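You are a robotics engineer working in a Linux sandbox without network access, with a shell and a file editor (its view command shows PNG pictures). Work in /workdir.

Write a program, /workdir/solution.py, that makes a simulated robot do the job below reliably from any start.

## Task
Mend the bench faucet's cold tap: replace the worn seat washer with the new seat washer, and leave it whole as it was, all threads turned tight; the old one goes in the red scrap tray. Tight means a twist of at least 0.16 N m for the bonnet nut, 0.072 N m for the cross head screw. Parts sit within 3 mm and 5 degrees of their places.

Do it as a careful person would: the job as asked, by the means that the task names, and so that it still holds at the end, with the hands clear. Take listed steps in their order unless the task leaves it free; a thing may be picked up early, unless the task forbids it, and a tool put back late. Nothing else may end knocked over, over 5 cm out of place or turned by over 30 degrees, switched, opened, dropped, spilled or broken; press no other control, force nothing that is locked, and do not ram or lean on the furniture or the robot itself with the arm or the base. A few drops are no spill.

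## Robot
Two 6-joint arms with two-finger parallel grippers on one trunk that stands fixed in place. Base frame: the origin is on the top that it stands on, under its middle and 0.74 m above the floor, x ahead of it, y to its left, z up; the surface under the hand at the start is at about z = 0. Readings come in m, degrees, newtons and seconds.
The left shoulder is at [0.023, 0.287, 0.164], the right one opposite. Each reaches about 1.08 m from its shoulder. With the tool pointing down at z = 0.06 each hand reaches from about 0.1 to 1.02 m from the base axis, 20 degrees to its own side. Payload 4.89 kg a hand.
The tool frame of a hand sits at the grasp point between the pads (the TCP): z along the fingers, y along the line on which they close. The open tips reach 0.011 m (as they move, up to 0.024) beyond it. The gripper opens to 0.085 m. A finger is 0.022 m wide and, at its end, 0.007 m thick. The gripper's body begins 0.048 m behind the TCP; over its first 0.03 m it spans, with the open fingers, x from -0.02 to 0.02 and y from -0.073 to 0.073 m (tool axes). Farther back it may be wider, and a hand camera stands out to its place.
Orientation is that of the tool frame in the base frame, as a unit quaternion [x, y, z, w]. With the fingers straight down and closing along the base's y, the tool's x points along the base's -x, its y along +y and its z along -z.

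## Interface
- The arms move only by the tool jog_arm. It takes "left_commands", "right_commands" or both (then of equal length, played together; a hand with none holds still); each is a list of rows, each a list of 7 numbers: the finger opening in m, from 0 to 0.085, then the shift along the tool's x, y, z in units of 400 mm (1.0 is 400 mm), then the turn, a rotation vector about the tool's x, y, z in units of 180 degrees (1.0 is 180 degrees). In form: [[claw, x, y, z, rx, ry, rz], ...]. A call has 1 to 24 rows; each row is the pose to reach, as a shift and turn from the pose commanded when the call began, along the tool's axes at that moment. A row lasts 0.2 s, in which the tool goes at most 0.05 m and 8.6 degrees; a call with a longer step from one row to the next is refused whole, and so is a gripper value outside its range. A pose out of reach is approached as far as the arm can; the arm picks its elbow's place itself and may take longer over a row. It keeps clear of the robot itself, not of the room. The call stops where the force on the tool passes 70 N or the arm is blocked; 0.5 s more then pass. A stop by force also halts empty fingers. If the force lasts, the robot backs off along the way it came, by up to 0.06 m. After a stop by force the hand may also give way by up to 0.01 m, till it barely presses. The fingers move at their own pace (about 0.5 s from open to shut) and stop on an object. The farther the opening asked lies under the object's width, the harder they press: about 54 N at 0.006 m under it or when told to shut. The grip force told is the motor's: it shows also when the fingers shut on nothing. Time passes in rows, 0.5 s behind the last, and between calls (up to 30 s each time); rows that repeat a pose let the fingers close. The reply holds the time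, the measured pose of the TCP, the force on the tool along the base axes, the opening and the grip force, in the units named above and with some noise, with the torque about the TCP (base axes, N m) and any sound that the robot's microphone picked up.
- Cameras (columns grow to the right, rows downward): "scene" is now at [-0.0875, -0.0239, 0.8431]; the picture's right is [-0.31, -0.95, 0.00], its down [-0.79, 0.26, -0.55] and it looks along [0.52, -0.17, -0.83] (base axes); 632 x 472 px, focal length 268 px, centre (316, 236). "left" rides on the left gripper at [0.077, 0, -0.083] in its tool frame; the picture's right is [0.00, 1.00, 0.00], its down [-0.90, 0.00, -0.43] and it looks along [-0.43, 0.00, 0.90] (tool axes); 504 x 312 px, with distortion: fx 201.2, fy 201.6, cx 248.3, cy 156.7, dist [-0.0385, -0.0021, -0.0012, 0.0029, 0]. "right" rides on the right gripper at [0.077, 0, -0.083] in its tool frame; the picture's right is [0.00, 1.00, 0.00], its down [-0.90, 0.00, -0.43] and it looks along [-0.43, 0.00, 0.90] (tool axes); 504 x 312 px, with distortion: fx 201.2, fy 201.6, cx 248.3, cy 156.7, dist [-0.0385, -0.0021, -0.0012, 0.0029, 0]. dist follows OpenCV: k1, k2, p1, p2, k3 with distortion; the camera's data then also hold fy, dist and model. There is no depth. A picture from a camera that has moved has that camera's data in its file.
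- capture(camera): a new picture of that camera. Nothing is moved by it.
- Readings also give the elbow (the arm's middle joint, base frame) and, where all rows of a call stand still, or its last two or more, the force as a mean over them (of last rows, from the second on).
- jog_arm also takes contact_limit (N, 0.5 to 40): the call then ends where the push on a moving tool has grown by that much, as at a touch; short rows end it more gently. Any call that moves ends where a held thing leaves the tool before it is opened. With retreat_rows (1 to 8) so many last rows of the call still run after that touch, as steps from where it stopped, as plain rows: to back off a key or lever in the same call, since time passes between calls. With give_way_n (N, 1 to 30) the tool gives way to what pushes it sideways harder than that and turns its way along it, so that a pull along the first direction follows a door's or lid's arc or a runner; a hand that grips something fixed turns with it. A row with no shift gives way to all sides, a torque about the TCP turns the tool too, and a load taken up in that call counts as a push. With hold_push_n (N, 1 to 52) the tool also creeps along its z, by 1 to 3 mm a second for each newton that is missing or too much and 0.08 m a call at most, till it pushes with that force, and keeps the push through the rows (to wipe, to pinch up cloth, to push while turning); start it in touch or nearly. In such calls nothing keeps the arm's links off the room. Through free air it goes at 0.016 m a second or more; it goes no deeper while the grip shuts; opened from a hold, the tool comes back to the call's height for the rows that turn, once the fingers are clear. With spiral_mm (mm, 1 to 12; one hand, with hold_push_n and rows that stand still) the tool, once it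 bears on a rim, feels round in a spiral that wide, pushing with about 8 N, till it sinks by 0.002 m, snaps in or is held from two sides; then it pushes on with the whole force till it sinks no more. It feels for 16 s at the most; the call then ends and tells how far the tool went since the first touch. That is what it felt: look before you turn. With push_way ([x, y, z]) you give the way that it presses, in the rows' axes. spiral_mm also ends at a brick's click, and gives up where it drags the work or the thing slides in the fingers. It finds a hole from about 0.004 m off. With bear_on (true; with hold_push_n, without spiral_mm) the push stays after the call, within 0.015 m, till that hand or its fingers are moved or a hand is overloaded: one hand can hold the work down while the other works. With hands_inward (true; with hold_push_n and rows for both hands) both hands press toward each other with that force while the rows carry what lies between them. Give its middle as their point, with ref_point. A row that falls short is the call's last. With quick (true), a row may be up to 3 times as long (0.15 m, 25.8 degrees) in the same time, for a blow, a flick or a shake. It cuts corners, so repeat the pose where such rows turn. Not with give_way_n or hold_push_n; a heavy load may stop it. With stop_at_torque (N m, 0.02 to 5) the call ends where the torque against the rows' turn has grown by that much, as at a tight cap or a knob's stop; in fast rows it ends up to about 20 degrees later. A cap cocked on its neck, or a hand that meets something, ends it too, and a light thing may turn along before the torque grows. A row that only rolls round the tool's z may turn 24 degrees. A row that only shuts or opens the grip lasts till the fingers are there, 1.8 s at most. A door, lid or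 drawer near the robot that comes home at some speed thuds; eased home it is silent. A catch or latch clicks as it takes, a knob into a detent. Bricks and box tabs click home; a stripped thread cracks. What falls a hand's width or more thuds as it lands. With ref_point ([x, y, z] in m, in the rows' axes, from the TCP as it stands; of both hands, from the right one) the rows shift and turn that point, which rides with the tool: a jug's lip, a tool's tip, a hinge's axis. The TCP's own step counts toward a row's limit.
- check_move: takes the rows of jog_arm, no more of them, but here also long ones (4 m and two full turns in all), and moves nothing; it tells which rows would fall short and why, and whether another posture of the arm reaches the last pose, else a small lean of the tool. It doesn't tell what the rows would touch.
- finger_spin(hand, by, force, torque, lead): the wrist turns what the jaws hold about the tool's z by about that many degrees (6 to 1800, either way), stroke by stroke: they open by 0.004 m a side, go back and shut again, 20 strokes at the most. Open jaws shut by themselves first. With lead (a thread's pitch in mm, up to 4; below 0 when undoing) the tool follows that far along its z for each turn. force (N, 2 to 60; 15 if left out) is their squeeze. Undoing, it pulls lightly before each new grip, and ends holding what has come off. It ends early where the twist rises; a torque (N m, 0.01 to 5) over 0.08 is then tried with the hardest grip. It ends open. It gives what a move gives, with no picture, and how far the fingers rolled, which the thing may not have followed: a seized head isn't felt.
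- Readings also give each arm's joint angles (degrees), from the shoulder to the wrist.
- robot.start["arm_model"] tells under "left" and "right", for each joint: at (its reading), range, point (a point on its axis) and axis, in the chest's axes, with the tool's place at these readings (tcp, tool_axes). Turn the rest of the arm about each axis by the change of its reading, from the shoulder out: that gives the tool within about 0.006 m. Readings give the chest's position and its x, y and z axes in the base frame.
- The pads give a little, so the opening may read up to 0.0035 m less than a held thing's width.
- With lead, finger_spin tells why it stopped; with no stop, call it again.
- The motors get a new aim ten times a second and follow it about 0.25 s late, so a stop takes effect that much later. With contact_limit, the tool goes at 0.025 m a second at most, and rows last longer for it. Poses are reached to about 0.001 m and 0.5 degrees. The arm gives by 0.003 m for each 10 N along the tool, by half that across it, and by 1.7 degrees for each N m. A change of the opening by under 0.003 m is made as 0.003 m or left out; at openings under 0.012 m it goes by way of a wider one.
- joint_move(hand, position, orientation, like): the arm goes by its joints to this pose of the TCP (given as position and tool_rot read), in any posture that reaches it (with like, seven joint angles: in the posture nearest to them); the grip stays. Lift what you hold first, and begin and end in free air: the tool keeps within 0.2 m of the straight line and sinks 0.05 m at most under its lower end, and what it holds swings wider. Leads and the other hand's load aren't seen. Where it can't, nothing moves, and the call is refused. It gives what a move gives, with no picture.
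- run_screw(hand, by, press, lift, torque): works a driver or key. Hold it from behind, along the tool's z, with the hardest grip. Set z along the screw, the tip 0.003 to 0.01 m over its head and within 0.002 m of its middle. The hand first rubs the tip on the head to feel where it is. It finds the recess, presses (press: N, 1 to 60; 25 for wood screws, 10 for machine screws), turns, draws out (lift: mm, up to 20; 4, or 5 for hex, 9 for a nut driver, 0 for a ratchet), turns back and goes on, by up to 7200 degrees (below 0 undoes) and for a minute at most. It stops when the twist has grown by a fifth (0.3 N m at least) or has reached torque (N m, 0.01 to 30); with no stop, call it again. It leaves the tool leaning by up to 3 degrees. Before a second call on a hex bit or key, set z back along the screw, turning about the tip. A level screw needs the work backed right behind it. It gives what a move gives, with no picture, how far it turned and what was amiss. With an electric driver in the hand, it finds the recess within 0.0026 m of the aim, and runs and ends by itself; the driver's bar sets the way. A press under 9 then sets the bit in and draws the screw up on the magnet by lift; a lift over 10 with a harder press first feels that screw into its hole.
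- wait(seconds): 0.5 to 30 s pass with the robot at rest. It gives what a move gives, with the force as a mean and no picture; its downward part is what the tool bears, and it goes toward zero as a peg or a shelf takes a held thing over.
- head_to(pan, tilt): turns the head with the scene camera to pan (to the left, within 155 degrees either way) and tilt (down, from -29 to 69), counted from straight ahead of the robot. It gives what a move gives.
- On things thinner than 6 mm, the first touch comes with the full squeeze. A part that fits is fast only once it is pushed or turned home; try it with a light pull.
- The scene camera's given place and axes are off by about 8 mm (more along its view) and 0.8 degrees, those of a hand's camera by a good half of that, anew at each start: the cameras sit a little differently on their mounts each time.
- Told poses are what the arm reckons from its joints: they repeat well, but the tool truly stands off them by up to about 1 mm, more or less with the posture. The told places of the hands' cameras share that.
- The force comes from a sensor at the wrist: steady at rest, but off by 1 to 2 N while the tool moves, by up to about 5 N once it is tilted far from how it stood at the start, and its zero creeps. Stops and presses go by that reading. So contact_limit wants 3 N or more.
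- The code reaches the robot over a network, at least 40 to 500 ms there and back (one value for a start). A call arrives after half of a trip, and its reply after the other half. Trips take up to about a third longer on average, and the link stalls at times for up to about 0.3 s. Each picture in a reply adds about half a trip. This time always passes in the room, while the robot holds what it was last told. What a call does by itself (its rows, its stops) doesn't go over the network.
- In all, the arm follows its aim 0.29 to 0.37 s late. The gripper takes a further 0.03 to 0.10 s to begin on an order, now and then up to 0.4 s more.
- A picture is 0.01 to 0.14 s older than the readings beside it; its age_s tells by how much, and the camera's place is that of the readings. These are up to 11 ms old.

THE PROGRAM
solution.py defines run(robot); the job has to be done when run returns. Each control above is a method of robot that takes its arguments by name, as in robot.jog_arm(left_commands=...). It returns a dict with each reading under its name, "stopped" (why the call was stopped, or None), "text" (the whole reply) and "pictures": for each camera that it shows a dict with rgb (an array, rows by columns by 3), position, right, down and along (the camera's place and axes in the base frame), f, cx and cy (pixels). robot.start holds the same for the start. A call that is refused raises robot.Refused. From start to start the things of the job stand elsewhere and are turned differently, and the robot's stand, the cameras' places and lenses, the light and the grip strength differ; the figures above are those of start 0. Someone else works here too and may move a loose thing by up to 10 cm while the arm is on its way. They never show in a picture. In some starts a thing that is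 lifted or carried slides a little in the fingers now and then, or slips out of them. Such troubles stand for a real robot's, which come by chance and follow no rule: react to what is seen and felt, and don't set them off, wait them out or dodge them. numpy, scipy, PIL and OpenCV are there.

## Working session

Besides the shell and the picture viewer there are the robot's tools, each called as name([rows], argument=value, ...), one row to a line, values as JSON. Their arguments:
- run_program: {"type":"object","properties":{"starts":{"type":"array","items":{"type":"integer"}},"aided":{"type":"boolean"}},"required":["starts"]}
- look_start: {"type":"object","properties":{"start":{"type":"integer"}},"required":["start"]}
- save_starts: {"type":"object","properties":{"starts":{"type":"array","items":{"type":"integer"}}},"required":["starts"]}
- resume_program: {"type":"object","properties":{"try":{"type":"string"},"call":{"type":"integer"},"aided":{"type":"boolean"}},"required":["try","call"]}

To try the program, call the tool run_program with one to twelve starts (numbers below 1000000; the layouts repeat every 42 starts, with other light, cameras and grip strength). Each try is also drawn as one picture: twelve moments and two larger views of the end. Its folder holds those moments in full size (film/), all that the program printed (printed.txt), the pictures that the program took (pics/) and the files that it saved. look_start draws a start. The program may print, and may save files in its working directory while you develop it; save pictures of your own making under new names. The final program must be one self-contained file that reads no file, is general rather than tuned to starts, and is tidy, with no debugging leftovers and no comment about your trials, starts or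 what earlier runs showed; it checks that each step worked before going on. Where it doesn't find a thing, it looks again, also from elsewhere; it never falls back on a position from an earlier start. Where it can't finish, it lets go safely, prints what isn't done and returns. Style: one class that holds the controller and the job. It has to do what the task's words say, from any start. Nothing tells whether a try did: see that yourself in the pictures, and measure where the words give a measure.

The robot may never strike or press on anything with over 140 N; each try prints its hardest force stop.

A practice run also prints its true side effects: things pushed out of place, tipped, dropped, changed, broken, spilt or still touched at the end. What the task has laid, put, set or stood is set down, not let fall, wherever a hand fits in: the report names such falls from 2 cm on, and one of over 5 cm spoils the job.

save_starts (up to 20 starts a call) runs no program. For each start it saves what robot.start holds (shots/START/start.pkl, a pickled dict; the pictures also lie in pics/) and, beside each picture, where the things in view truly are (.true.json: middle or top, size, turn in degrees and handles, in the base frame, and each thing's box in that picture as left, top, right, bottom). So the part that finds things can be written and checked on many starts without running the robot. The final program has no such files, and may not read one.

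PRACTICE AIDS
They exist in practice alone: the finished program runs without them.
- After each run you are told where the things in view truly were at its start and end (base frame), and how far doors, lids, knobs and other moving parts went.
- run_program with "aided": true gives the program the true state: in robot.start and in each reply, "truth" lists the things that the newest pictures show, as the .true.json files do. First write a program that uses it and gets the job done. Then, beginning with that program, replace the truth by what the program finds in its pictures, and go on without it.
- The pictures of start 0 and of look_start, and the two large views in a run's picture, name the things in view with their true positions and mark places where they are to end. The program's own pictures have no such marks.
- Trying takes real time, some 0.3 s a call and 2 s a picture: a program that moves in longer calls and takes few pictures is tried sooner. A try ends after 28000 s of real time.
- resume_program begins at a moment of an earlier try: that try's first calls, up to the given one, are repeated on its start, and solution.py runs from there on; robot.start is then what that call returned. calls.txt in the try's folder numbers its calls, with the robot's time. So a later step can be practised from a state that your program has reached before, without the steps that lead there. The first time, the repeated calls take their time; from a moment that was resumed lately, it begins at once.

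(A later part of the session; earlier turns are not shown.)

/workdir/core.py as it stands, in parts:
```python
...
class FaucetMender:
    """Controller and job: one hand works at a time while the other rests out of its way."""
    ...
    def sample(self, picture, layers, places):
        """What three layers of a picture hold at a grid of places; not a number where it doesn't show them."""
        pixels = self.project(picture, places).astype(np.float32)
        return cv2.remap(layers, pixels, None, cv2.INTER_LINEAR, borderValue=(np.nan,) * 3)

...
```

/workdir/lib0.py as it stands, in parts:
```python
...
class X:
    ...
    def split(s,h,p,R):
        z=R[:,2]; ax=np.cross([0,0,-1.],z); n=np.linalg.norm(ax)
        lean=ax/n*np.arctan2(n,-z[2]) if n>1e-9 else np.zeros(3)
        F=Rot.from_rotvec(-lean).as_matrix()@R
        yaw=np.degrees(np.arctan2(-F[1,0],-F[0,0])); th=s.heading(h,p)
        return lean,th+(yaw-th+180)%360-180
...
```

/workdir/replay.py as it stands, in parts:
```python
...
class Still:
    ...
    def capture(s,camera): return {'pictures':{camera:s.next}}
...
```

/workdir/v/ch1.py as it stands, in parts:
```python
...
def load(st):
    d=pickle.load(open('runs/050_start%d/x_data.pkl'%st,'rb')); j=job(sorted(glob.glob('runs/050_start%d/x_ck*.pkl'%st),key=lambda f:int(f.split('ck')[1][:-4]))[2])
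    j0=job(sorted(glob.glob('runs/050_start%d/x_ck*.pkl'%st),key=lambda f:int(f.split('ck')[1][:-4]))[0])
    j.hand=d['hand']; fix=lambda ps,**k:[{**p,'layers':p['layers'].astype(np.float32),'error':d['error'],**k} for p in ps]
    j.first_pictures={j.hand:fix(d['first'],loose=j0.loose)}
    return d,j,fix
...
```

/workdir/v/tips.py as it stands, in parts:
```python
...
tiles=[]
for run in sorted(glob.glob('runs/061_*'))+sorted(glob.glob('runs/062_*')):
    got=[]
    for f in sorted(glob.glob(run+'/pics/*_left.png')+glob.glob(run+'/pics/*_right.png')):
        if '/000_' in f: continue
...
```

View /workdir/v/tips.png

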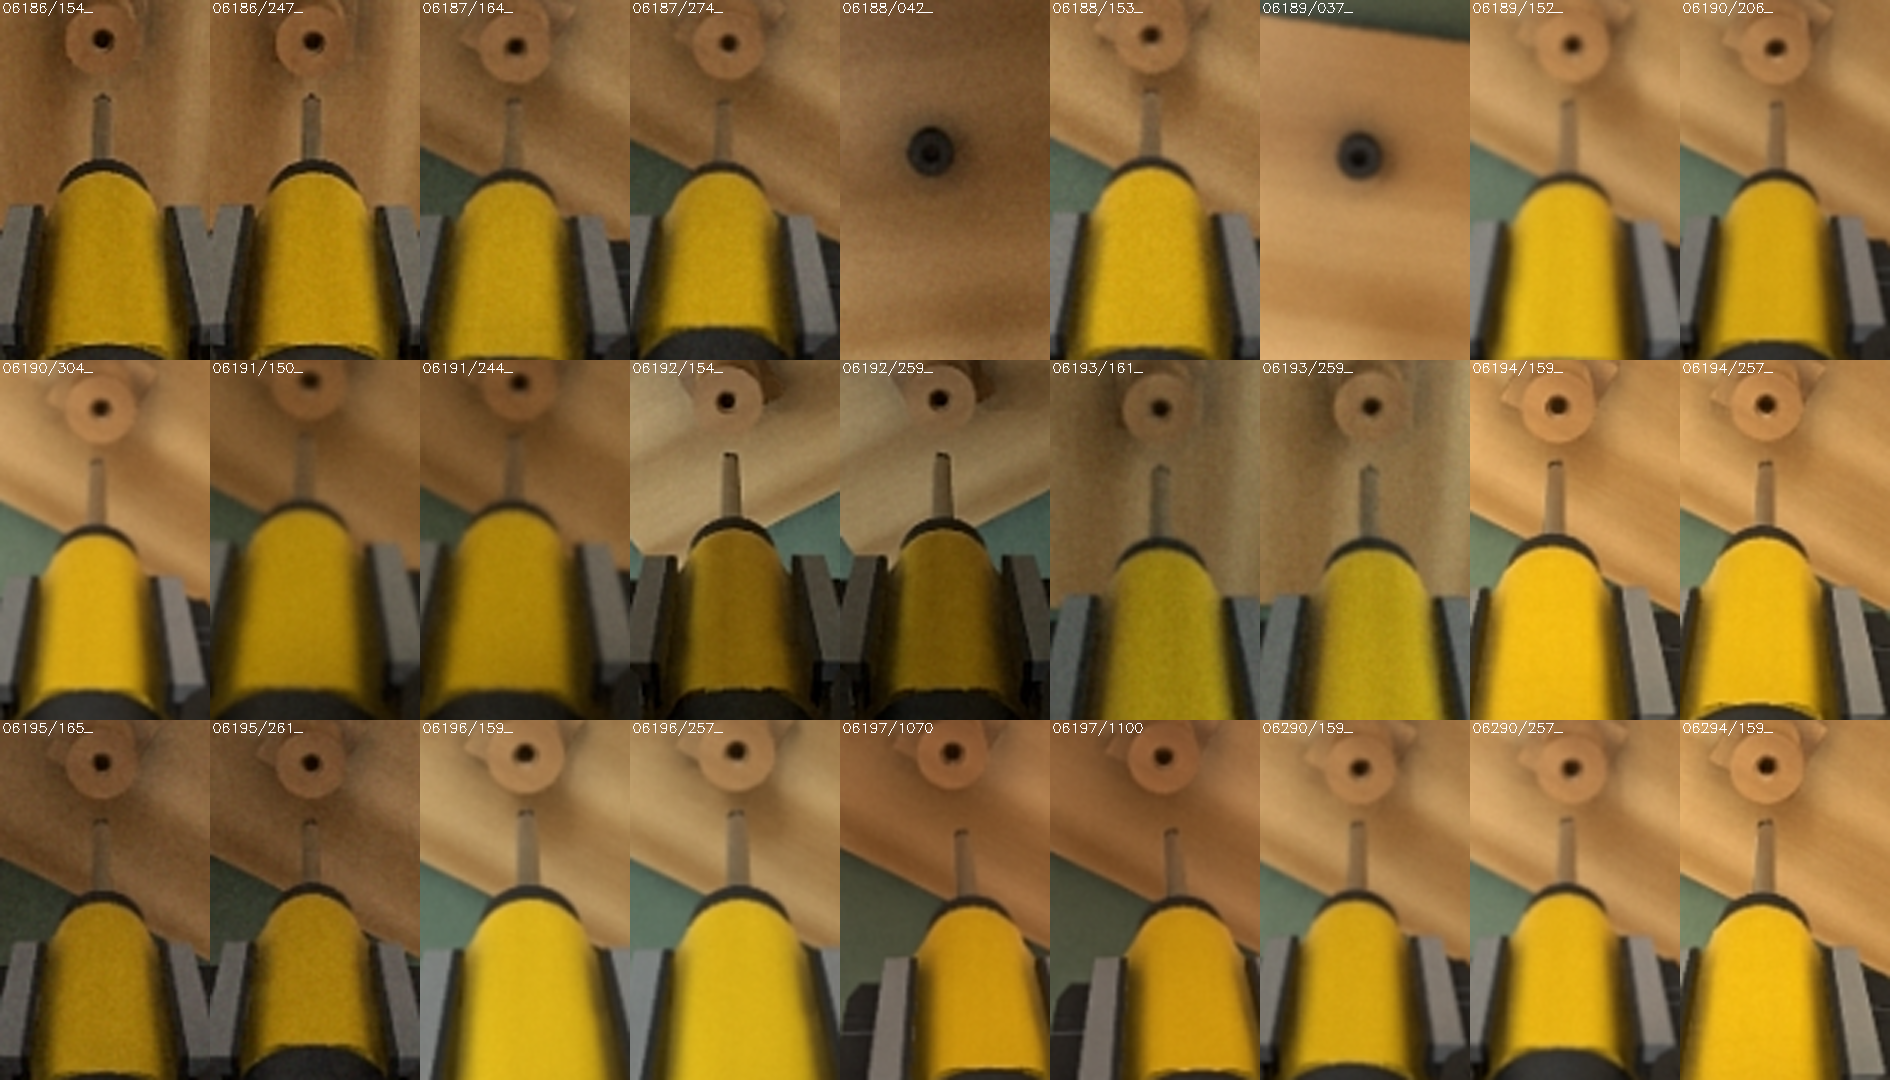

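View /workdir/runs/061_start94/film.png

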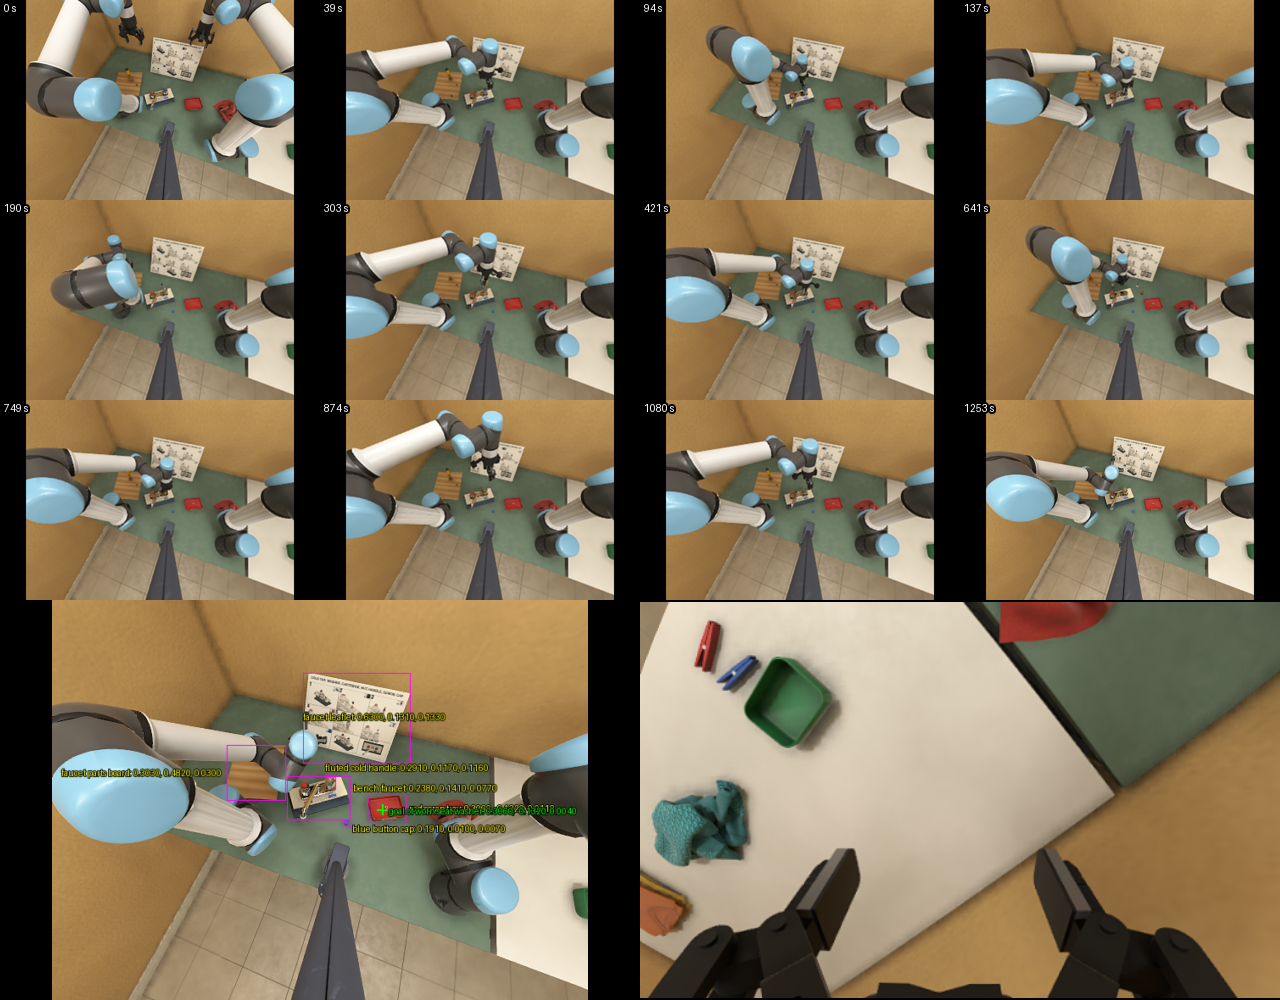

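```bash
cd /workdir && cat > v/seq.py <<'E'
import sys,glob,json,re
run=sys.argv[1]
caps=[l.split() for l in open(f'runs/{run}/calls.txt') if 'capture' in l]
fs=sorted([f for f in glob.glob(f'runs/{run}/pics/*.json') if '/000_' not in f],key=lambda f:int(f.split('/')[-1].split('_')[0]))
print(len(caps),len(fs))
import numpy as np
lo,hi=(int(a) for a in sys.argv[2:4]) if len(sys.argv)>3 else (0,9999)
for c,f in zip(caps,fs):
    if lo<=int(c[0])<=hi:
        d=json.load(open(f)); p=np.array(d['position']); y=np.array(d['right']); z=-0.43*np.array(d['down'])+0.9*np.array(d['along']); x=np.cross(y,z)
        print(c[0],c[1],f.split('/')[-1][:-5],(1000*(p-0.077*x+0.083*z)).round(),'yaw %.0f'%np.degrees(np.arctan2(-y[0],y[1])),'lean %.0f'%np.degrees(np.arccos(np.clip(-z[2]/np.linalg.norm(z),-1,1))))
E
python v/seq.py 061_start94 200 900; python v/seq.py 061_start90 330 560
```

```text
112 112
220 358.4 257_left [366. 479. 242.] yaw 46 lean 0
323 552.0 368_left [ 304. -140.  212.] yaw -54 lean 0
332 567.4 377_left [412. 183.  89.] yaw -140 lean 0
344 584.0 390_left [415. 183.  86.] yaw -140 lean 0
351 589.4 397_left [461. 147.  86.] yaw -140 lean 0
372 618.2 419_left [410. 179.  86.] yaw -140 lean 0
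409 672.5 457_left [440.  39.  86.] yaw -54 lean 0
433 711.3 483_left [380. -21.  92.] yaw 95 lean 0
497 816.7 549_left [360. 250.  98.] yaw -55 lean 0
531 868.2 584_left [291. 107. 330.] yaw 126 lean 0
534 871.2 587_left [291. 107. 330.] yaw 36 lean 0
537 874.3 591_left [291. 108. 329.] yaw -54 lean 0
540 877.3 594_left [291. 107. 329.] yaw -144 lean 0
542 878.9 596_left [290. 108. 230.] yaw -144 lean 0
545 881.9 599_left [291. 107. 230.] yaw -54 lean 0
548 885.0 602_left [291. 107. 230.] yaw 36 lean 0
551 888.0 605_left [291. 107. 230.] yaw 126 lean 0
555 892.9 609_left [299.  50. 400.] yaw 0 lean 12
559 895.4 613_left [340. 250. 400.] yaw 0 lean 12
564 900.1 618_left [519. 152.  82.] yaw -0 lean 25
582 924.3 637_left [500. 110.  89.] yaw -130 lean 45
588 936.0 643_left [291. 107. 330.] yaw 126 lean 0
591 939.0 646_left [290. 107. 329.] yaw 36 lean 0
594 942.1 649_left [291. 107. 329.] yaw -54 lean 0
597 945.1 652_left [291. 108. 329.] yaw -144 lean 0
599 946.7 654_left [291. 108. 230.] yaw -144 lean 0
602 949.7 657_left [291. 108. 230.] yaw -54 lean 0
605 952.8 660_left [291. 108. 230.] yaw 36 lean 0
608 955.8 663_left [292. 107. 230.] yaw 126 lean 0
612 960.7 667_left [400. 199. 400.] yaw 0 lean 12
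616 963.7 671_left [ 360. -150.  400.] yaw 0 lean 12
620 967.1 675_left [279. 249. 400.] yaw 0 lean 12
625 974.1 681_left [495. 298.  69.] yaw 150 lean 45
629 979.0 685_left [292. 107. 331.] yaw 126 lean 0
632 982.0 688_left [292. 107. 329.] yaw 36 lean 0
635 985.1 691_left [292. 107. 329.] yaw -54 lean 0
638 988.1 694_left [291. 107. 330.] yaw -144 lean 0
640 989.7 696_left [290. 108. 230.] yaw -144 lean 0
643 992.7 699_left [291. 107. 230.] yaw -54 lean 0
646 995.8 702_left [291. 107. 230.] yaw 36 lean 0
649 998.8 705_left [291. 107. 230.] yaw 126 lean 0
653 1003.6 709_left [460.   0. 399.] yaw 0 lean 12
658 1008.7 714_left [512. 318.  82.] yaw -30 lean 25
663 1017.0 719_left [291. 107. 330.] yaw 126 lean 0
666 1020.1 722_left [291. 108. 330.] yaw 36 lean 0
669 1023.1 725_left [291. 108. 330.] yaw -54 lean 0
672 1026.1 729_left [291. 107. 330.] yaw -144 lean 0
674 1027.7 731_left [291. 107. 230.] yaw -144 lean 0
677 1030.7 734_left [291. 107. 230.] yaw -54 lean 0
680 1033.8 737_left [291. 107. 230.] yaw 36 lean 0
683 1036.8 740_left [291. 107. 230.] yaw 126 lean 0
687 1041.5 744_left [300.  50. 399.] yaw 0 lean 12
692 1048.6 749_left [492.  -5.  59.] yaw -150 lean 55
701 1060.0 758_left [519. 107.  82.] yaw 10 lean 25
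706 1067.3 763_left [292. 107. 330.] yaw 126 lean 0
709 1070.4 766_left [292. 107. 330.] yaw 36 lean 0
712 1073.4 769_left [292. 108. 330.] yaw -54 lean 0
715 1076.4 772_left [291. 107. 330.] yaw -144 lean 0
717 1078.0 774_left [291. 107. 229.] yaw -144 lean 0
720 1081.0 778_left [291. 108. 229.] yaw -54 lean 0
723 1084.1 781_left [291. 107. 229.] yaw 36 lean 0
726 1087.1 784_left [291. 107. 230.] yaw 126 lean 0
730 1092.0 788_left [340. 250. 400.] yaw 0 lean 12
734 1093.6 792_left [400. 200. 400.] yaw 0 lean 12
738 1096.6 796_left [ 360. -150.  401.] yaw 0 lean 12
742 1100.0 800_left [280. 250. 400.] yaw -0 lean 12
747 1107.1 805_left [495. 295.  69.] yaw 150 lean 45
751 1112.0 809_left [291. 108. 330.] yaw 126 lean 0
754 1115.0 812_left [291. 107. 330.] yaw 36 lean 0
757 1118.0 815_left [291. 108. 329.] yaw -54 lean 0
760 1121.1 818_left [291. 108. 329.] yaw -144 lean 0
762 1122.6 820_left [290. 107. 229.] yaw -144 lean 0
765 1125.7 823_left [291. 107. 230.] yaw -54 lean 0
768 1128.7 826_left [291. 107. 229.] yaw 36 lean 0
771 1131.9 829_left [291. 107. 230.] yaw 126 lean 0
775 1136.7 833_left [460.   0. 401.] yaw -0 lean 12
780 1143.4 839_left [497. 336.  69.] yaw 140 lean 45
785 1149.6 844_left [291. 107. 330.] yaw 126 lean 0
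788 1152.6 847_left [291. 107. 330.] yaw 36 lean 0
791 1155.7 850_left [291. 107. 330.] yaw -54 lean 0
794 1158.7 853_left [291. 107. 330.] yaw -144 lean 0
796 1160.3 855_left [291. 108. 230.] yaw -144 lean 0
799 1163.3 858_left [291. 108. 230.] yaw -54 lean 0
802 1166.5 861_left [291. 108. 229.] yaw 36 lean 0
805 1169.5 864_left [291. 108. 230.] yaw 126 lean 0
809 1174.5 868_left [300.  50. 400.] yaw 0 lean 12
814 1179.2 873_left [521. -16.  86.] yaw -0 lean 15
819 1186.6 878_left [291. 108. 329.] yaw 126 lean 0
822 1189.7 881_left [291. 108. 329.] yaw 36 lean 0
825 1192.8 884_left [290. 108. 330.] yaw -54 lean 0
828 1195.8 887_left [291. 107. 330.] yaw -144 lean 0
830 1197.4 890_left [291. 107. 230.] yaw -144 lean 0
833 1200.5 893_left [291. 107. 230.] yaw -54 lean 0
836 1203.5 896_left [291. 107. 230.] yaw 36 lean 0
839 1206.5 899_left [291. 107. 230.] yaw 126 lean 0
843 1211.5 903_left [341. 250. 400.] yaw 0 lean 12
848 1218.2 908_left [502. 324.  69.] yaw 140 lean 45
197 197
366 687.1 417_left [ 316. -137.  212.] yaw -53 lean 0
375 704.3 426_left [423. 180.  87.] yaw 10 lean 0
399 749.0 452_left [316.  79. 330.] yaw 124 lean 0
402 752.9 455_left [315.  80. 330.] yaw 34 lean 0
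405 756.8 458_left [316.  80. 330.] yaw -56 lean 0
408 760.7 461_left [316.  80. 330.] yaw -146 lean 0
410 762.8 463_left [315.  79. 230.] yaw -146 lean 0
413 766.7 466_left [316.  79. 229.] yaw -56 lean 0
416 770.5 469_left [315.  79. 229.] yaw 34 lean 0
419 774.3 472_left [316.  79. 229.] yaw 124 lean 0
425 786.4 479_left [353. 122. 201.] yaw -140 lean 0
440 818.8 494_left [316.  80. 330.] yaw 124 lean 0
443 822.6 497_left [316.  80. 330.] yaw 34 lean 0
446 826.4 500_left [315.  80. 330.] yaw -56 lean 0
449 830.3 504_left [316.  79. 329.] yaw -146 lean 0
451 832.3 506_left [316.  79. 230.] yaw -146 lean 0
454 836.1 509_left [316.  79. 229.] yaw -56 lean 0
457 839.9 512_left [316.  79. 229.] yaw 34 lean 0
460 843.9 515_left [316.  79. 229.] yaw 124 lean 0
466 853.9 521_left [431.  46. 151.] yaw -40 lean 55
480 881.6 536_left [316.  78. 330.] yaw 124 lean 0
483 885.5 539_left [315.  78. 329.] yaw 34 lean 0
486 889.4 542_left [315.  78. 330.] yaw -56 lean 0
489 893.2 545_left [316.  79. 330.] yaw -146 lean 0
491 895.4 547_left [316.  80. 230.] yaw -146 lean 0
494 899.2 550_left [316.  80. 230.] yaw -56 lean 0
497 903.0 553_left [316.  79. 230.] yaw 34 lean 0
500 906.7 556_left [316.  79. 230.] yaw 124 lean 0
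505 912.7 561_left [363. 209. 168.] yaw 80 lean 45
519 938.1 576_left [315.  78. 330.] yaw 124 lean 0
522 941.9 579_left [315.  79. 329.] yaw 34 lean 0
525 945.8 582_left [316.  79. 329.] yaw -56 lean 0
528 949.6 585_left [316.  79. 329.] yaw -146 lean 0
530 951.7 587_left [315.  80. 230.] yaw -146 lean 0
533 955.5 590_left [316.  79. 230.] yaw -56 lean 0
536 959.4 593_left [316.  79. 230.] yaw 34 lean 0
539 963.3 596_left [316.  79. 230.] yaw 124 lean 0
544 970.7 602_left [401. 116. 192.] yaw 0 lean 25
558 997.6 616_left [316.  79. 330.] yaw 124 lean 0
```

```bash
cd /workdir && python - <<'E'
import cv2,numpy as np
def crop(f,cx,cy,r,s): 
    im=cv2.imread(f); return cv2.resize(im[cy-r:cy+r,cx-r:cx+r],(s,s),interpolation=cv2.INTER_CUBIC)
a=[crop(f'runs/061_start94/pics/{n}_left.png',250,y,45,400) for n,y in (('549',160),('596',150),('599',150),('602',150),('605',150))]
b=[crop(f'runs/061_start90/pics/{n}_left.png',250,135,110,500) for n in ('463','466','469','472')]
c=[crop(f'runs/061_start90/pics/{n}_left.png',250,135,110,500) for n in ('452','455','458','461')]
cv2.imwrite('v/a.png',np.vstack([np.hstack(a),np.hstack(b),np.hstack(c)]))
E
cat > v/probe.py <<'E'
def run(robot):
    seen={}
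    for cam in ("scene","left"):
        for o in robot.capture(camera=cam).get("truth") or []: seen[o["name"]]=o
    for n,o in seen.items():
        if "centre" in o and "towel" not in n: print(n,o["centre"],o.get("yaw"),o.get("tilt"))
    print(robot.start.get("left_position"),robot.start.get("left_finger_gap"))
E
cp v/probe.py solution.py
```

```text
(no output)
```

View /workdir/v/a.png

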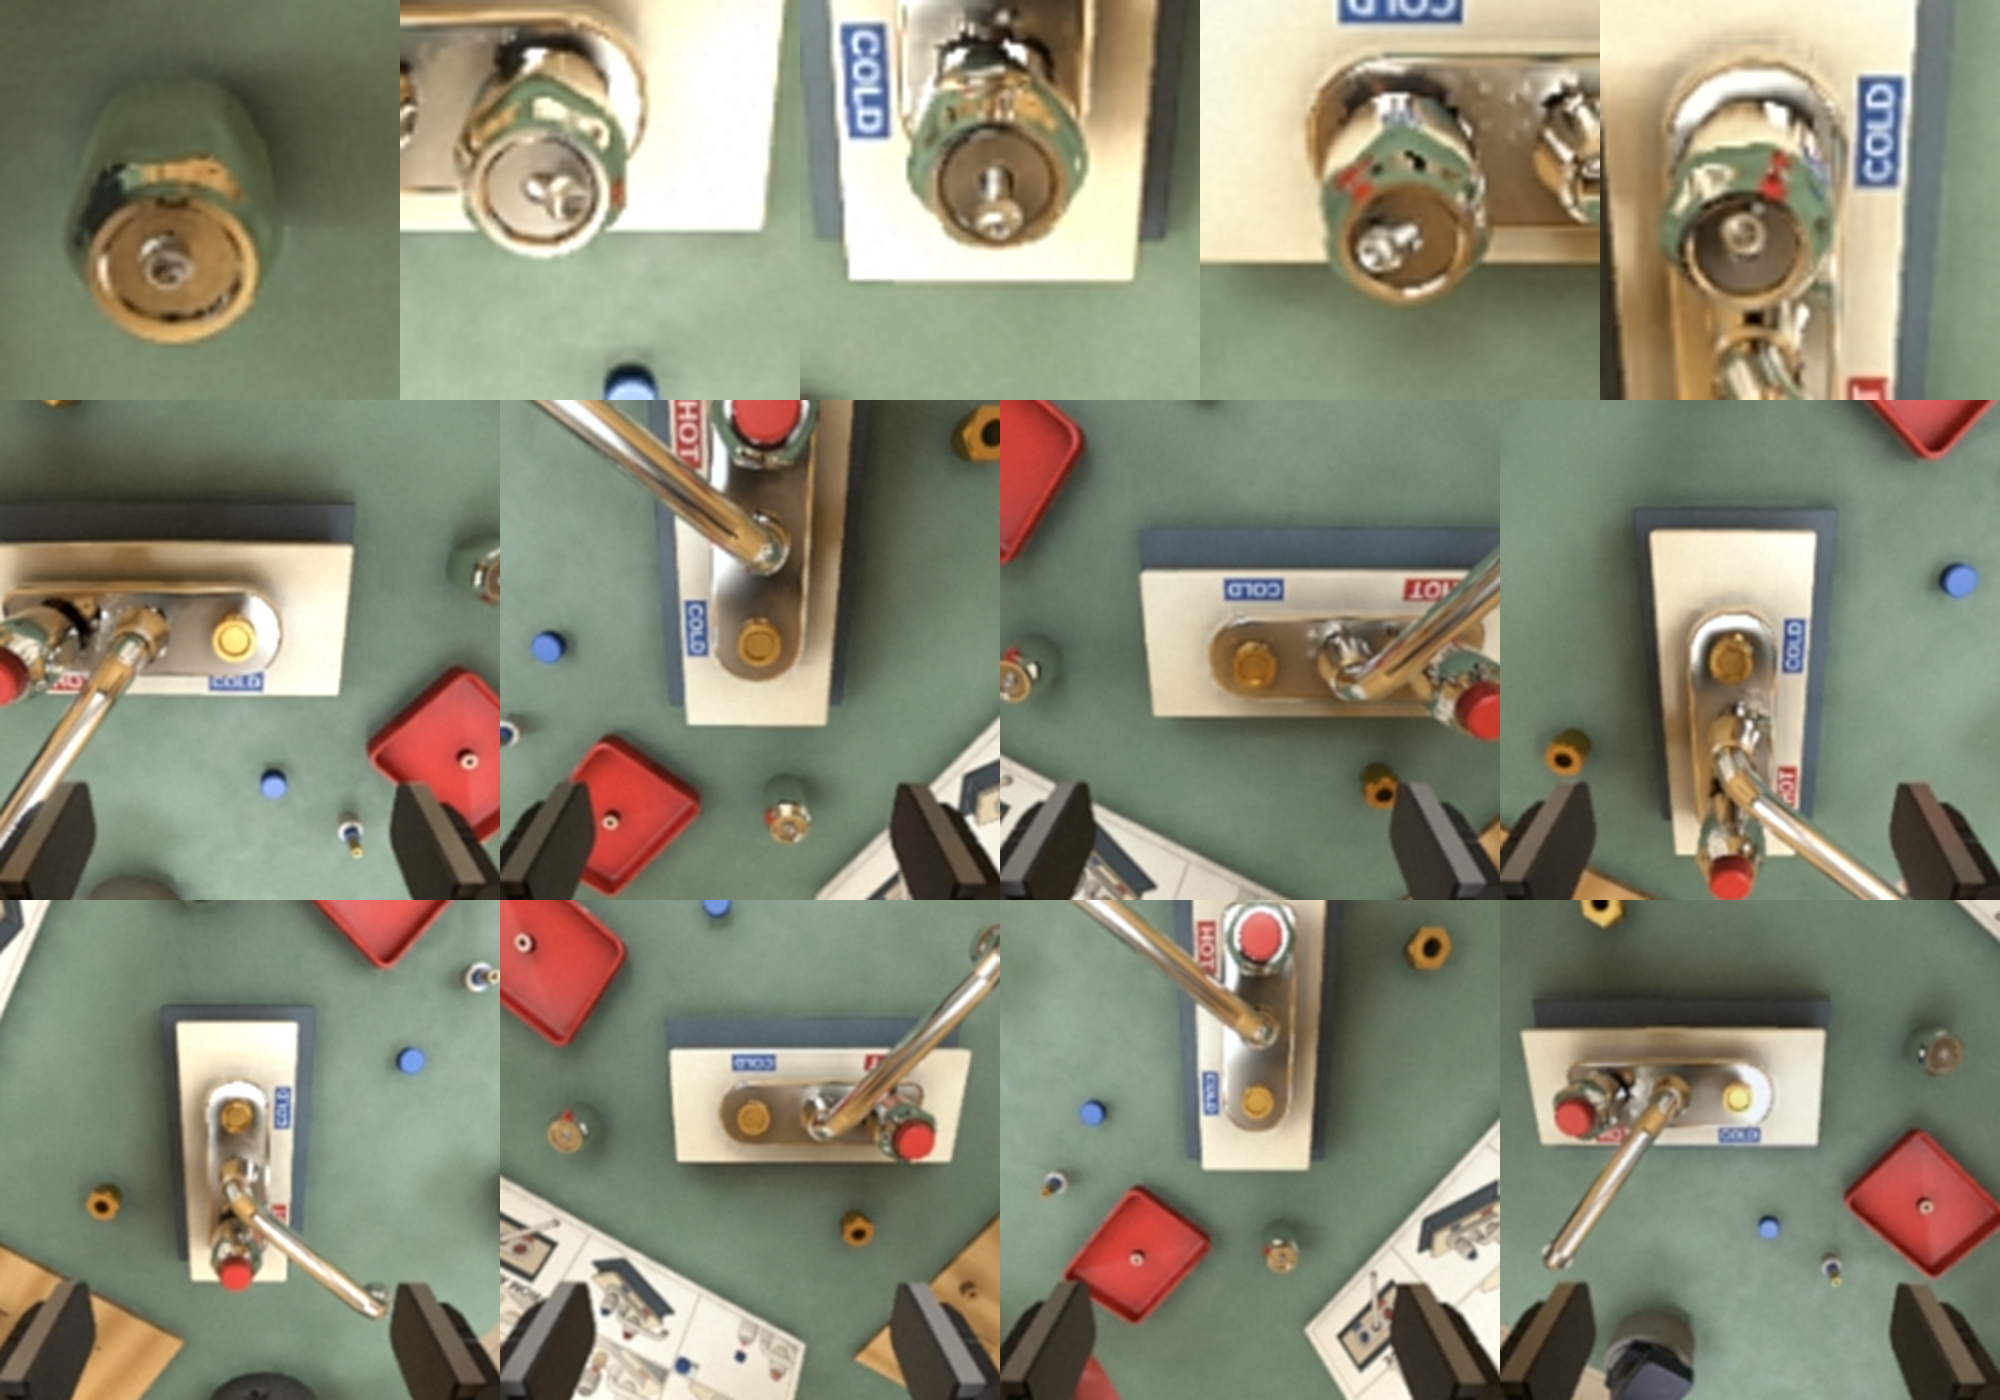

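```bash
cd /workdir && sed -n 376,400p runs/061_start90/calls.txt | tr '\n' ';'; echo; sed -n 497,532p runs/061_start94/calls.txt | tr '\n' ';'; cat > v/probe.py <<'E'
import numpy as np
def run(robot):
    seen={}
    def look():
        for o in robot.capture(camera="left").get("truth") or []: seen[o["name"]]=o
    for o in robot.capture(camera="scene").get("truth") or []: seen[o["name"]]=o
    look()
    for pos,yaw in (((0.42,0.2,0.25),-146),((0.2,0.02,0.25),34),((0.40,-0.02,0.25),124),((0.22,0.25,0.25),-56)):
        from scipy.spatial.transform import Rotation as R
        q=(R.from_euler("z",yaw,degrees=True)*R.from_quat([0,1,0,0])).as_quat()
        try: robot.joint_move(hand="left",position=list(pos),orientation=q.tolist()); look()
        except robot.Refused as e: print(e)
    for n,o in seen.items():
        if "washer" in n: print(n,o["centre"],o.get("yaw"),o.get("tilt"))
E
cp v/probe.py solution.py
```

```text
376 706.6 s jog_arm;377 707.9 s jog_arm;378 711.6 s jog_arm;379 712.9 s jog_arm;380 714.8 s jog_arm;381 716.6 s jog_arm;382 716.9 s check_move;383 718.8 s jog_arm;384 721.2 s jog_arm;385 723.1 s jog_arm;386 724.9 s jog_arm;387 725.2 s check_move;388 726.7 s jog_arm;389 728.4 s jog_arm;390 729.7 s jog_arm;391 734.3 s jog_arm;392 735.6 s jog_arm;393 737.5 s jog_arm;394 739.4 s jog_arm;395 740.3 s check_move;396 742.1 s jog_arm;397 745.5 s jog_arm;398 748.8 s jog_arm;399 749.0 s capture;400 751.3 s jog_arm;
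497 816.7 s capture;498 818.4 s jog_arm;499 819.5 s jog_arm;500 823.0 s jog_arm;501 824.0 s jog_arm;502 825.1 s jog_arm;503 826.2 s jog_arm;504 827.3 s jog_arm;505 828.9 s jog_arm;506 830.2 s jog_arm;507 830.3 s check_move;508 831.9 s jog_arm;509 833.6 s jog_arm;510 834.9 s jog_arm;511 838.4 s jog_arm;512 840.1 s jog_arm;513 841.8 s jog_arm;514 843.6 s jog_arm;515 844.7 s jog_arm;516 846.4 s jog_arm;517 848.1 s jog_arm;518 849.6 s jog_arm;519 850.7 s jog_arm;520 851.8 s jog_arm;521 853.4 s jog_arm;522 854.7 s jog_arm;523 856.4 s jog_arm;524 857.5 s jog_arm;525 859.1 s jog_arm;526 860.2 s jog_arm;527 860.9 s check_move;528 862.0 s jog_arm;529 865.1 s jog_arm;530 868.1 s jog_arm;531 868.2 s capture;532 870.1 s jog_arm;
```

resume_program(try="061_start90", call=399, aided=true)

```text
start 90: the program ran to its end; ended at 772 s after 10 calls; force stops 0; side effects: none; picture: runs/063_start90/film.png
truly, at the start (base frame, m): bench faucet middle [0.266, 0.115, 0.077], turned -56.0 degrees; new seat washer middle [0.231, 0.325, 0.006], turned 6.0 degrees; fluted cold handle middle [0.319, 0.089, 0.116], turned -56.0 degrees; blue button cap middle [0.319, 0.089, 0.144], turned -56.0 degrees; scrap top [0.318, -0.134, 0.004], turned -96.0 degrees; short cross screwdriver middle [0.423, 0.468, 0.086], turned -90.0 degrees; red scrap tray middle [0.318, -0.134, 0.011], turned -96.0 degrees; faucet parts board middle [0.362, 0.487, 0.03], turned -90.0 degrees; faucet leaflet middle [0.624, 0.096, 0.133], turned -90.0 degrees
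truly, at the end (base frame, m): bench faucet middle [0.266, 0.114, 0.077], turned -56.0 degrees; fluted cold handle middle [0.43, -0.031, 0.024], turned -56.0 degrees; blue button cap middle [0.21, -0.02, 0.007], turned -56.0 degrees; cold stem cartridge middle [0.211, -0.101, 0.021], turned -56.0 degrees; bonnet nut middle [0.37, 0.25, 0.013], turned 64.0 degrees; worn seat washer middle [0.319, -0.134, 0.01], turned -52.0 degrees; scrap top [0.318, -0.134, 0.004], turned -96.0 degrees; short cross screwdriver middle [0.423, 0.467, 0.086], turned -90.0 degrees; faucet parts board middle [0.361, 0.487, 0.03], turned -90.0 degrees
new seat washer [0.336, 0.104, 0.018] -78.0 180
worn seat washer [0.319, -0.134, 0.01] -52.0 0
```

```bash
cd /workdir && cat > v/edges.py <<'E'
import sys; sys.path.insert(0,'.')
import json,glob,cv2,numpy as np,re
from core import *
J=FaucetMender.__new__(FaucetMender)
def edges(p):
    side,down,along=(np.array(p[k]) for k in ('right','down','along'))
    x,z=-0.9*down-0.43*along,0.9*along-0.43*down
    zs=np.arange(-0.04,0.085,0.0001)
    pl=p['position']+(0.015-0.077)*x+(zs[:,None,None]+0.083)*z+np.linspace(-0.004,0.004,9)[:,None]*side
    rgb=np.nan_to_num(J.sample(p,p['rgb'].astype(np.float32),pl)).mean(1)
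    y=rgb@[0.5,0.5,-1]
    g=ndimage.gaussian_filter1d(y,10,order=1)
    return zs[g[:600].argmax()],zs[600+g[600:].argmin()],y
prof=[]
for run in sorted(glob.glob('runs/061_*'))+sorted(glob.glob('runs/062_*')):
    got=[]
    for f in sorted(glob.glob(run+'/pics/*_left.png')+glob.glob(run+'/pics/*_right.png'),key=lambda f:int(f.split('/')[-1].split('_')[0])):
        if '/000_' in f: continue
        im=cv2.imread(f); c=im[175:215,238:262].astype(float).mean((0,1))
        if c[2]>3*c[0] and c[1]>2.5*c[0] and c[1]>0.6*c[2] and c[2]>70:
            p=json.load(open(f[:-4]+'.json')); p={k:(np.array(v) if isinstance(v,list) else v) for k,v in p.items()}; p['error']=np.zeros(6); p['rgb']=im[...,::-1].copy()
            a,b,y=edges(p); got.append((f.split('/')[-1][:4],round(a*1000,1),round(b*1000,1))); prof.append(y)
    print(run[5:],[(a,float(b),float(c)) for a,b,c in got])
im=np.full((500,1250,3),255,np.uint8)
for k,y in enumerate(prof[::3]): cv2.polylines(im,[np.column_stack([np.arange(len(y)),480-2*y]).astype(np.int32)],False,tuple(int(c) for c in np.random.randint(0,220,3)))
cv2.imwrite('v/prof.png',im)
E
python v/edges.py
```

```text
061_start86 [('154_', -19.2, 31.0), ('247_', -19.3, 30.7), ('533_', -16.9, 33.9), ('629_', -16.9, 33.7)]
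061_start87 [('164_', -21.6, 26.5), ('274_', -15.7, 30.5), ('575_', -18.6, 25.9), ('667_', -17.0, 27.3)]
061_start88 [('153_', -19.7, 32.5), ('250_', -19.9, 32.1), ('528_', -20.5, 33.8), ('638_', -20.6, 33.6)]
061_start89 [('152_', -22.2, 25.6), ('255_', -22.3, 25.4), ('544_', -24.3, 23.7), ('634_', -24.5, 23.5), ('663_', -24.6, 23.6)]
061_start90 [('206_', -18.5, 26.9), ('304_', -16.3, 29.1)]
061_start91 [('150_', -16.0, 40.6), ('244_', -16.3, 40.4), ('534_', -15.7, 43.6), ('628_', -16.1, 43.3)]
061_start92 [('154_', -16.1, 32.1), ('259_', -16.1, 32.0), ('554_', -16.2, 33.2), ('654_', -16.3, 33.0)]
061_start93 [('161_', -25.0, 23.2), ('259_', -25.0, 23.1), ('559_', -25.5, 21.7), ('650_', -25.5, 21.3)]
061_start94 [('159_', -24.8, 23.8), ('257_', -19.4, 27.5)]
061_start95 [('165_', -20.8, 26.2), ('261_', -15.3, 29.7), ('563_', -18.7, 26.0), ('665_', -15.3, 29.0)]
061_start96 [('159_', -28.2, 27.6), ('257_', -28.3, 27.4), ('539_', -28.6, 28.8), ('647_', -28.8, 28.6)]
061_start97 [('168_', -26.9, 20.0), ('259_', -21.3, 22.3), ('669_', -27.0, 20.1), ('1070', -20.6, 22.8), ('1100', -20.9, 22.7), ('1129', -21.2, 22.9), ('1153', -21.4, 22.9)]
062_start90 [('159_', -19.0, 26.6), ('257_', -16.0, 29.6), ('549_', -19.0, 27.9), ('863_', -17.3, 31.9)]
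062_start94 [('159_', -24.8, 24.1), ('571_', -26.0, 31.1), ('607_', -26.4, 31.0), ('637_', -26.8, 31.0), ('664_', -24.4, 30.2)]
062_start97 [('155_', -26.3, 20.0), ('253_', -26.3, 20.0), ('553_', -23.5, 22.6), ('648_', -19.6, 23.8)]
```

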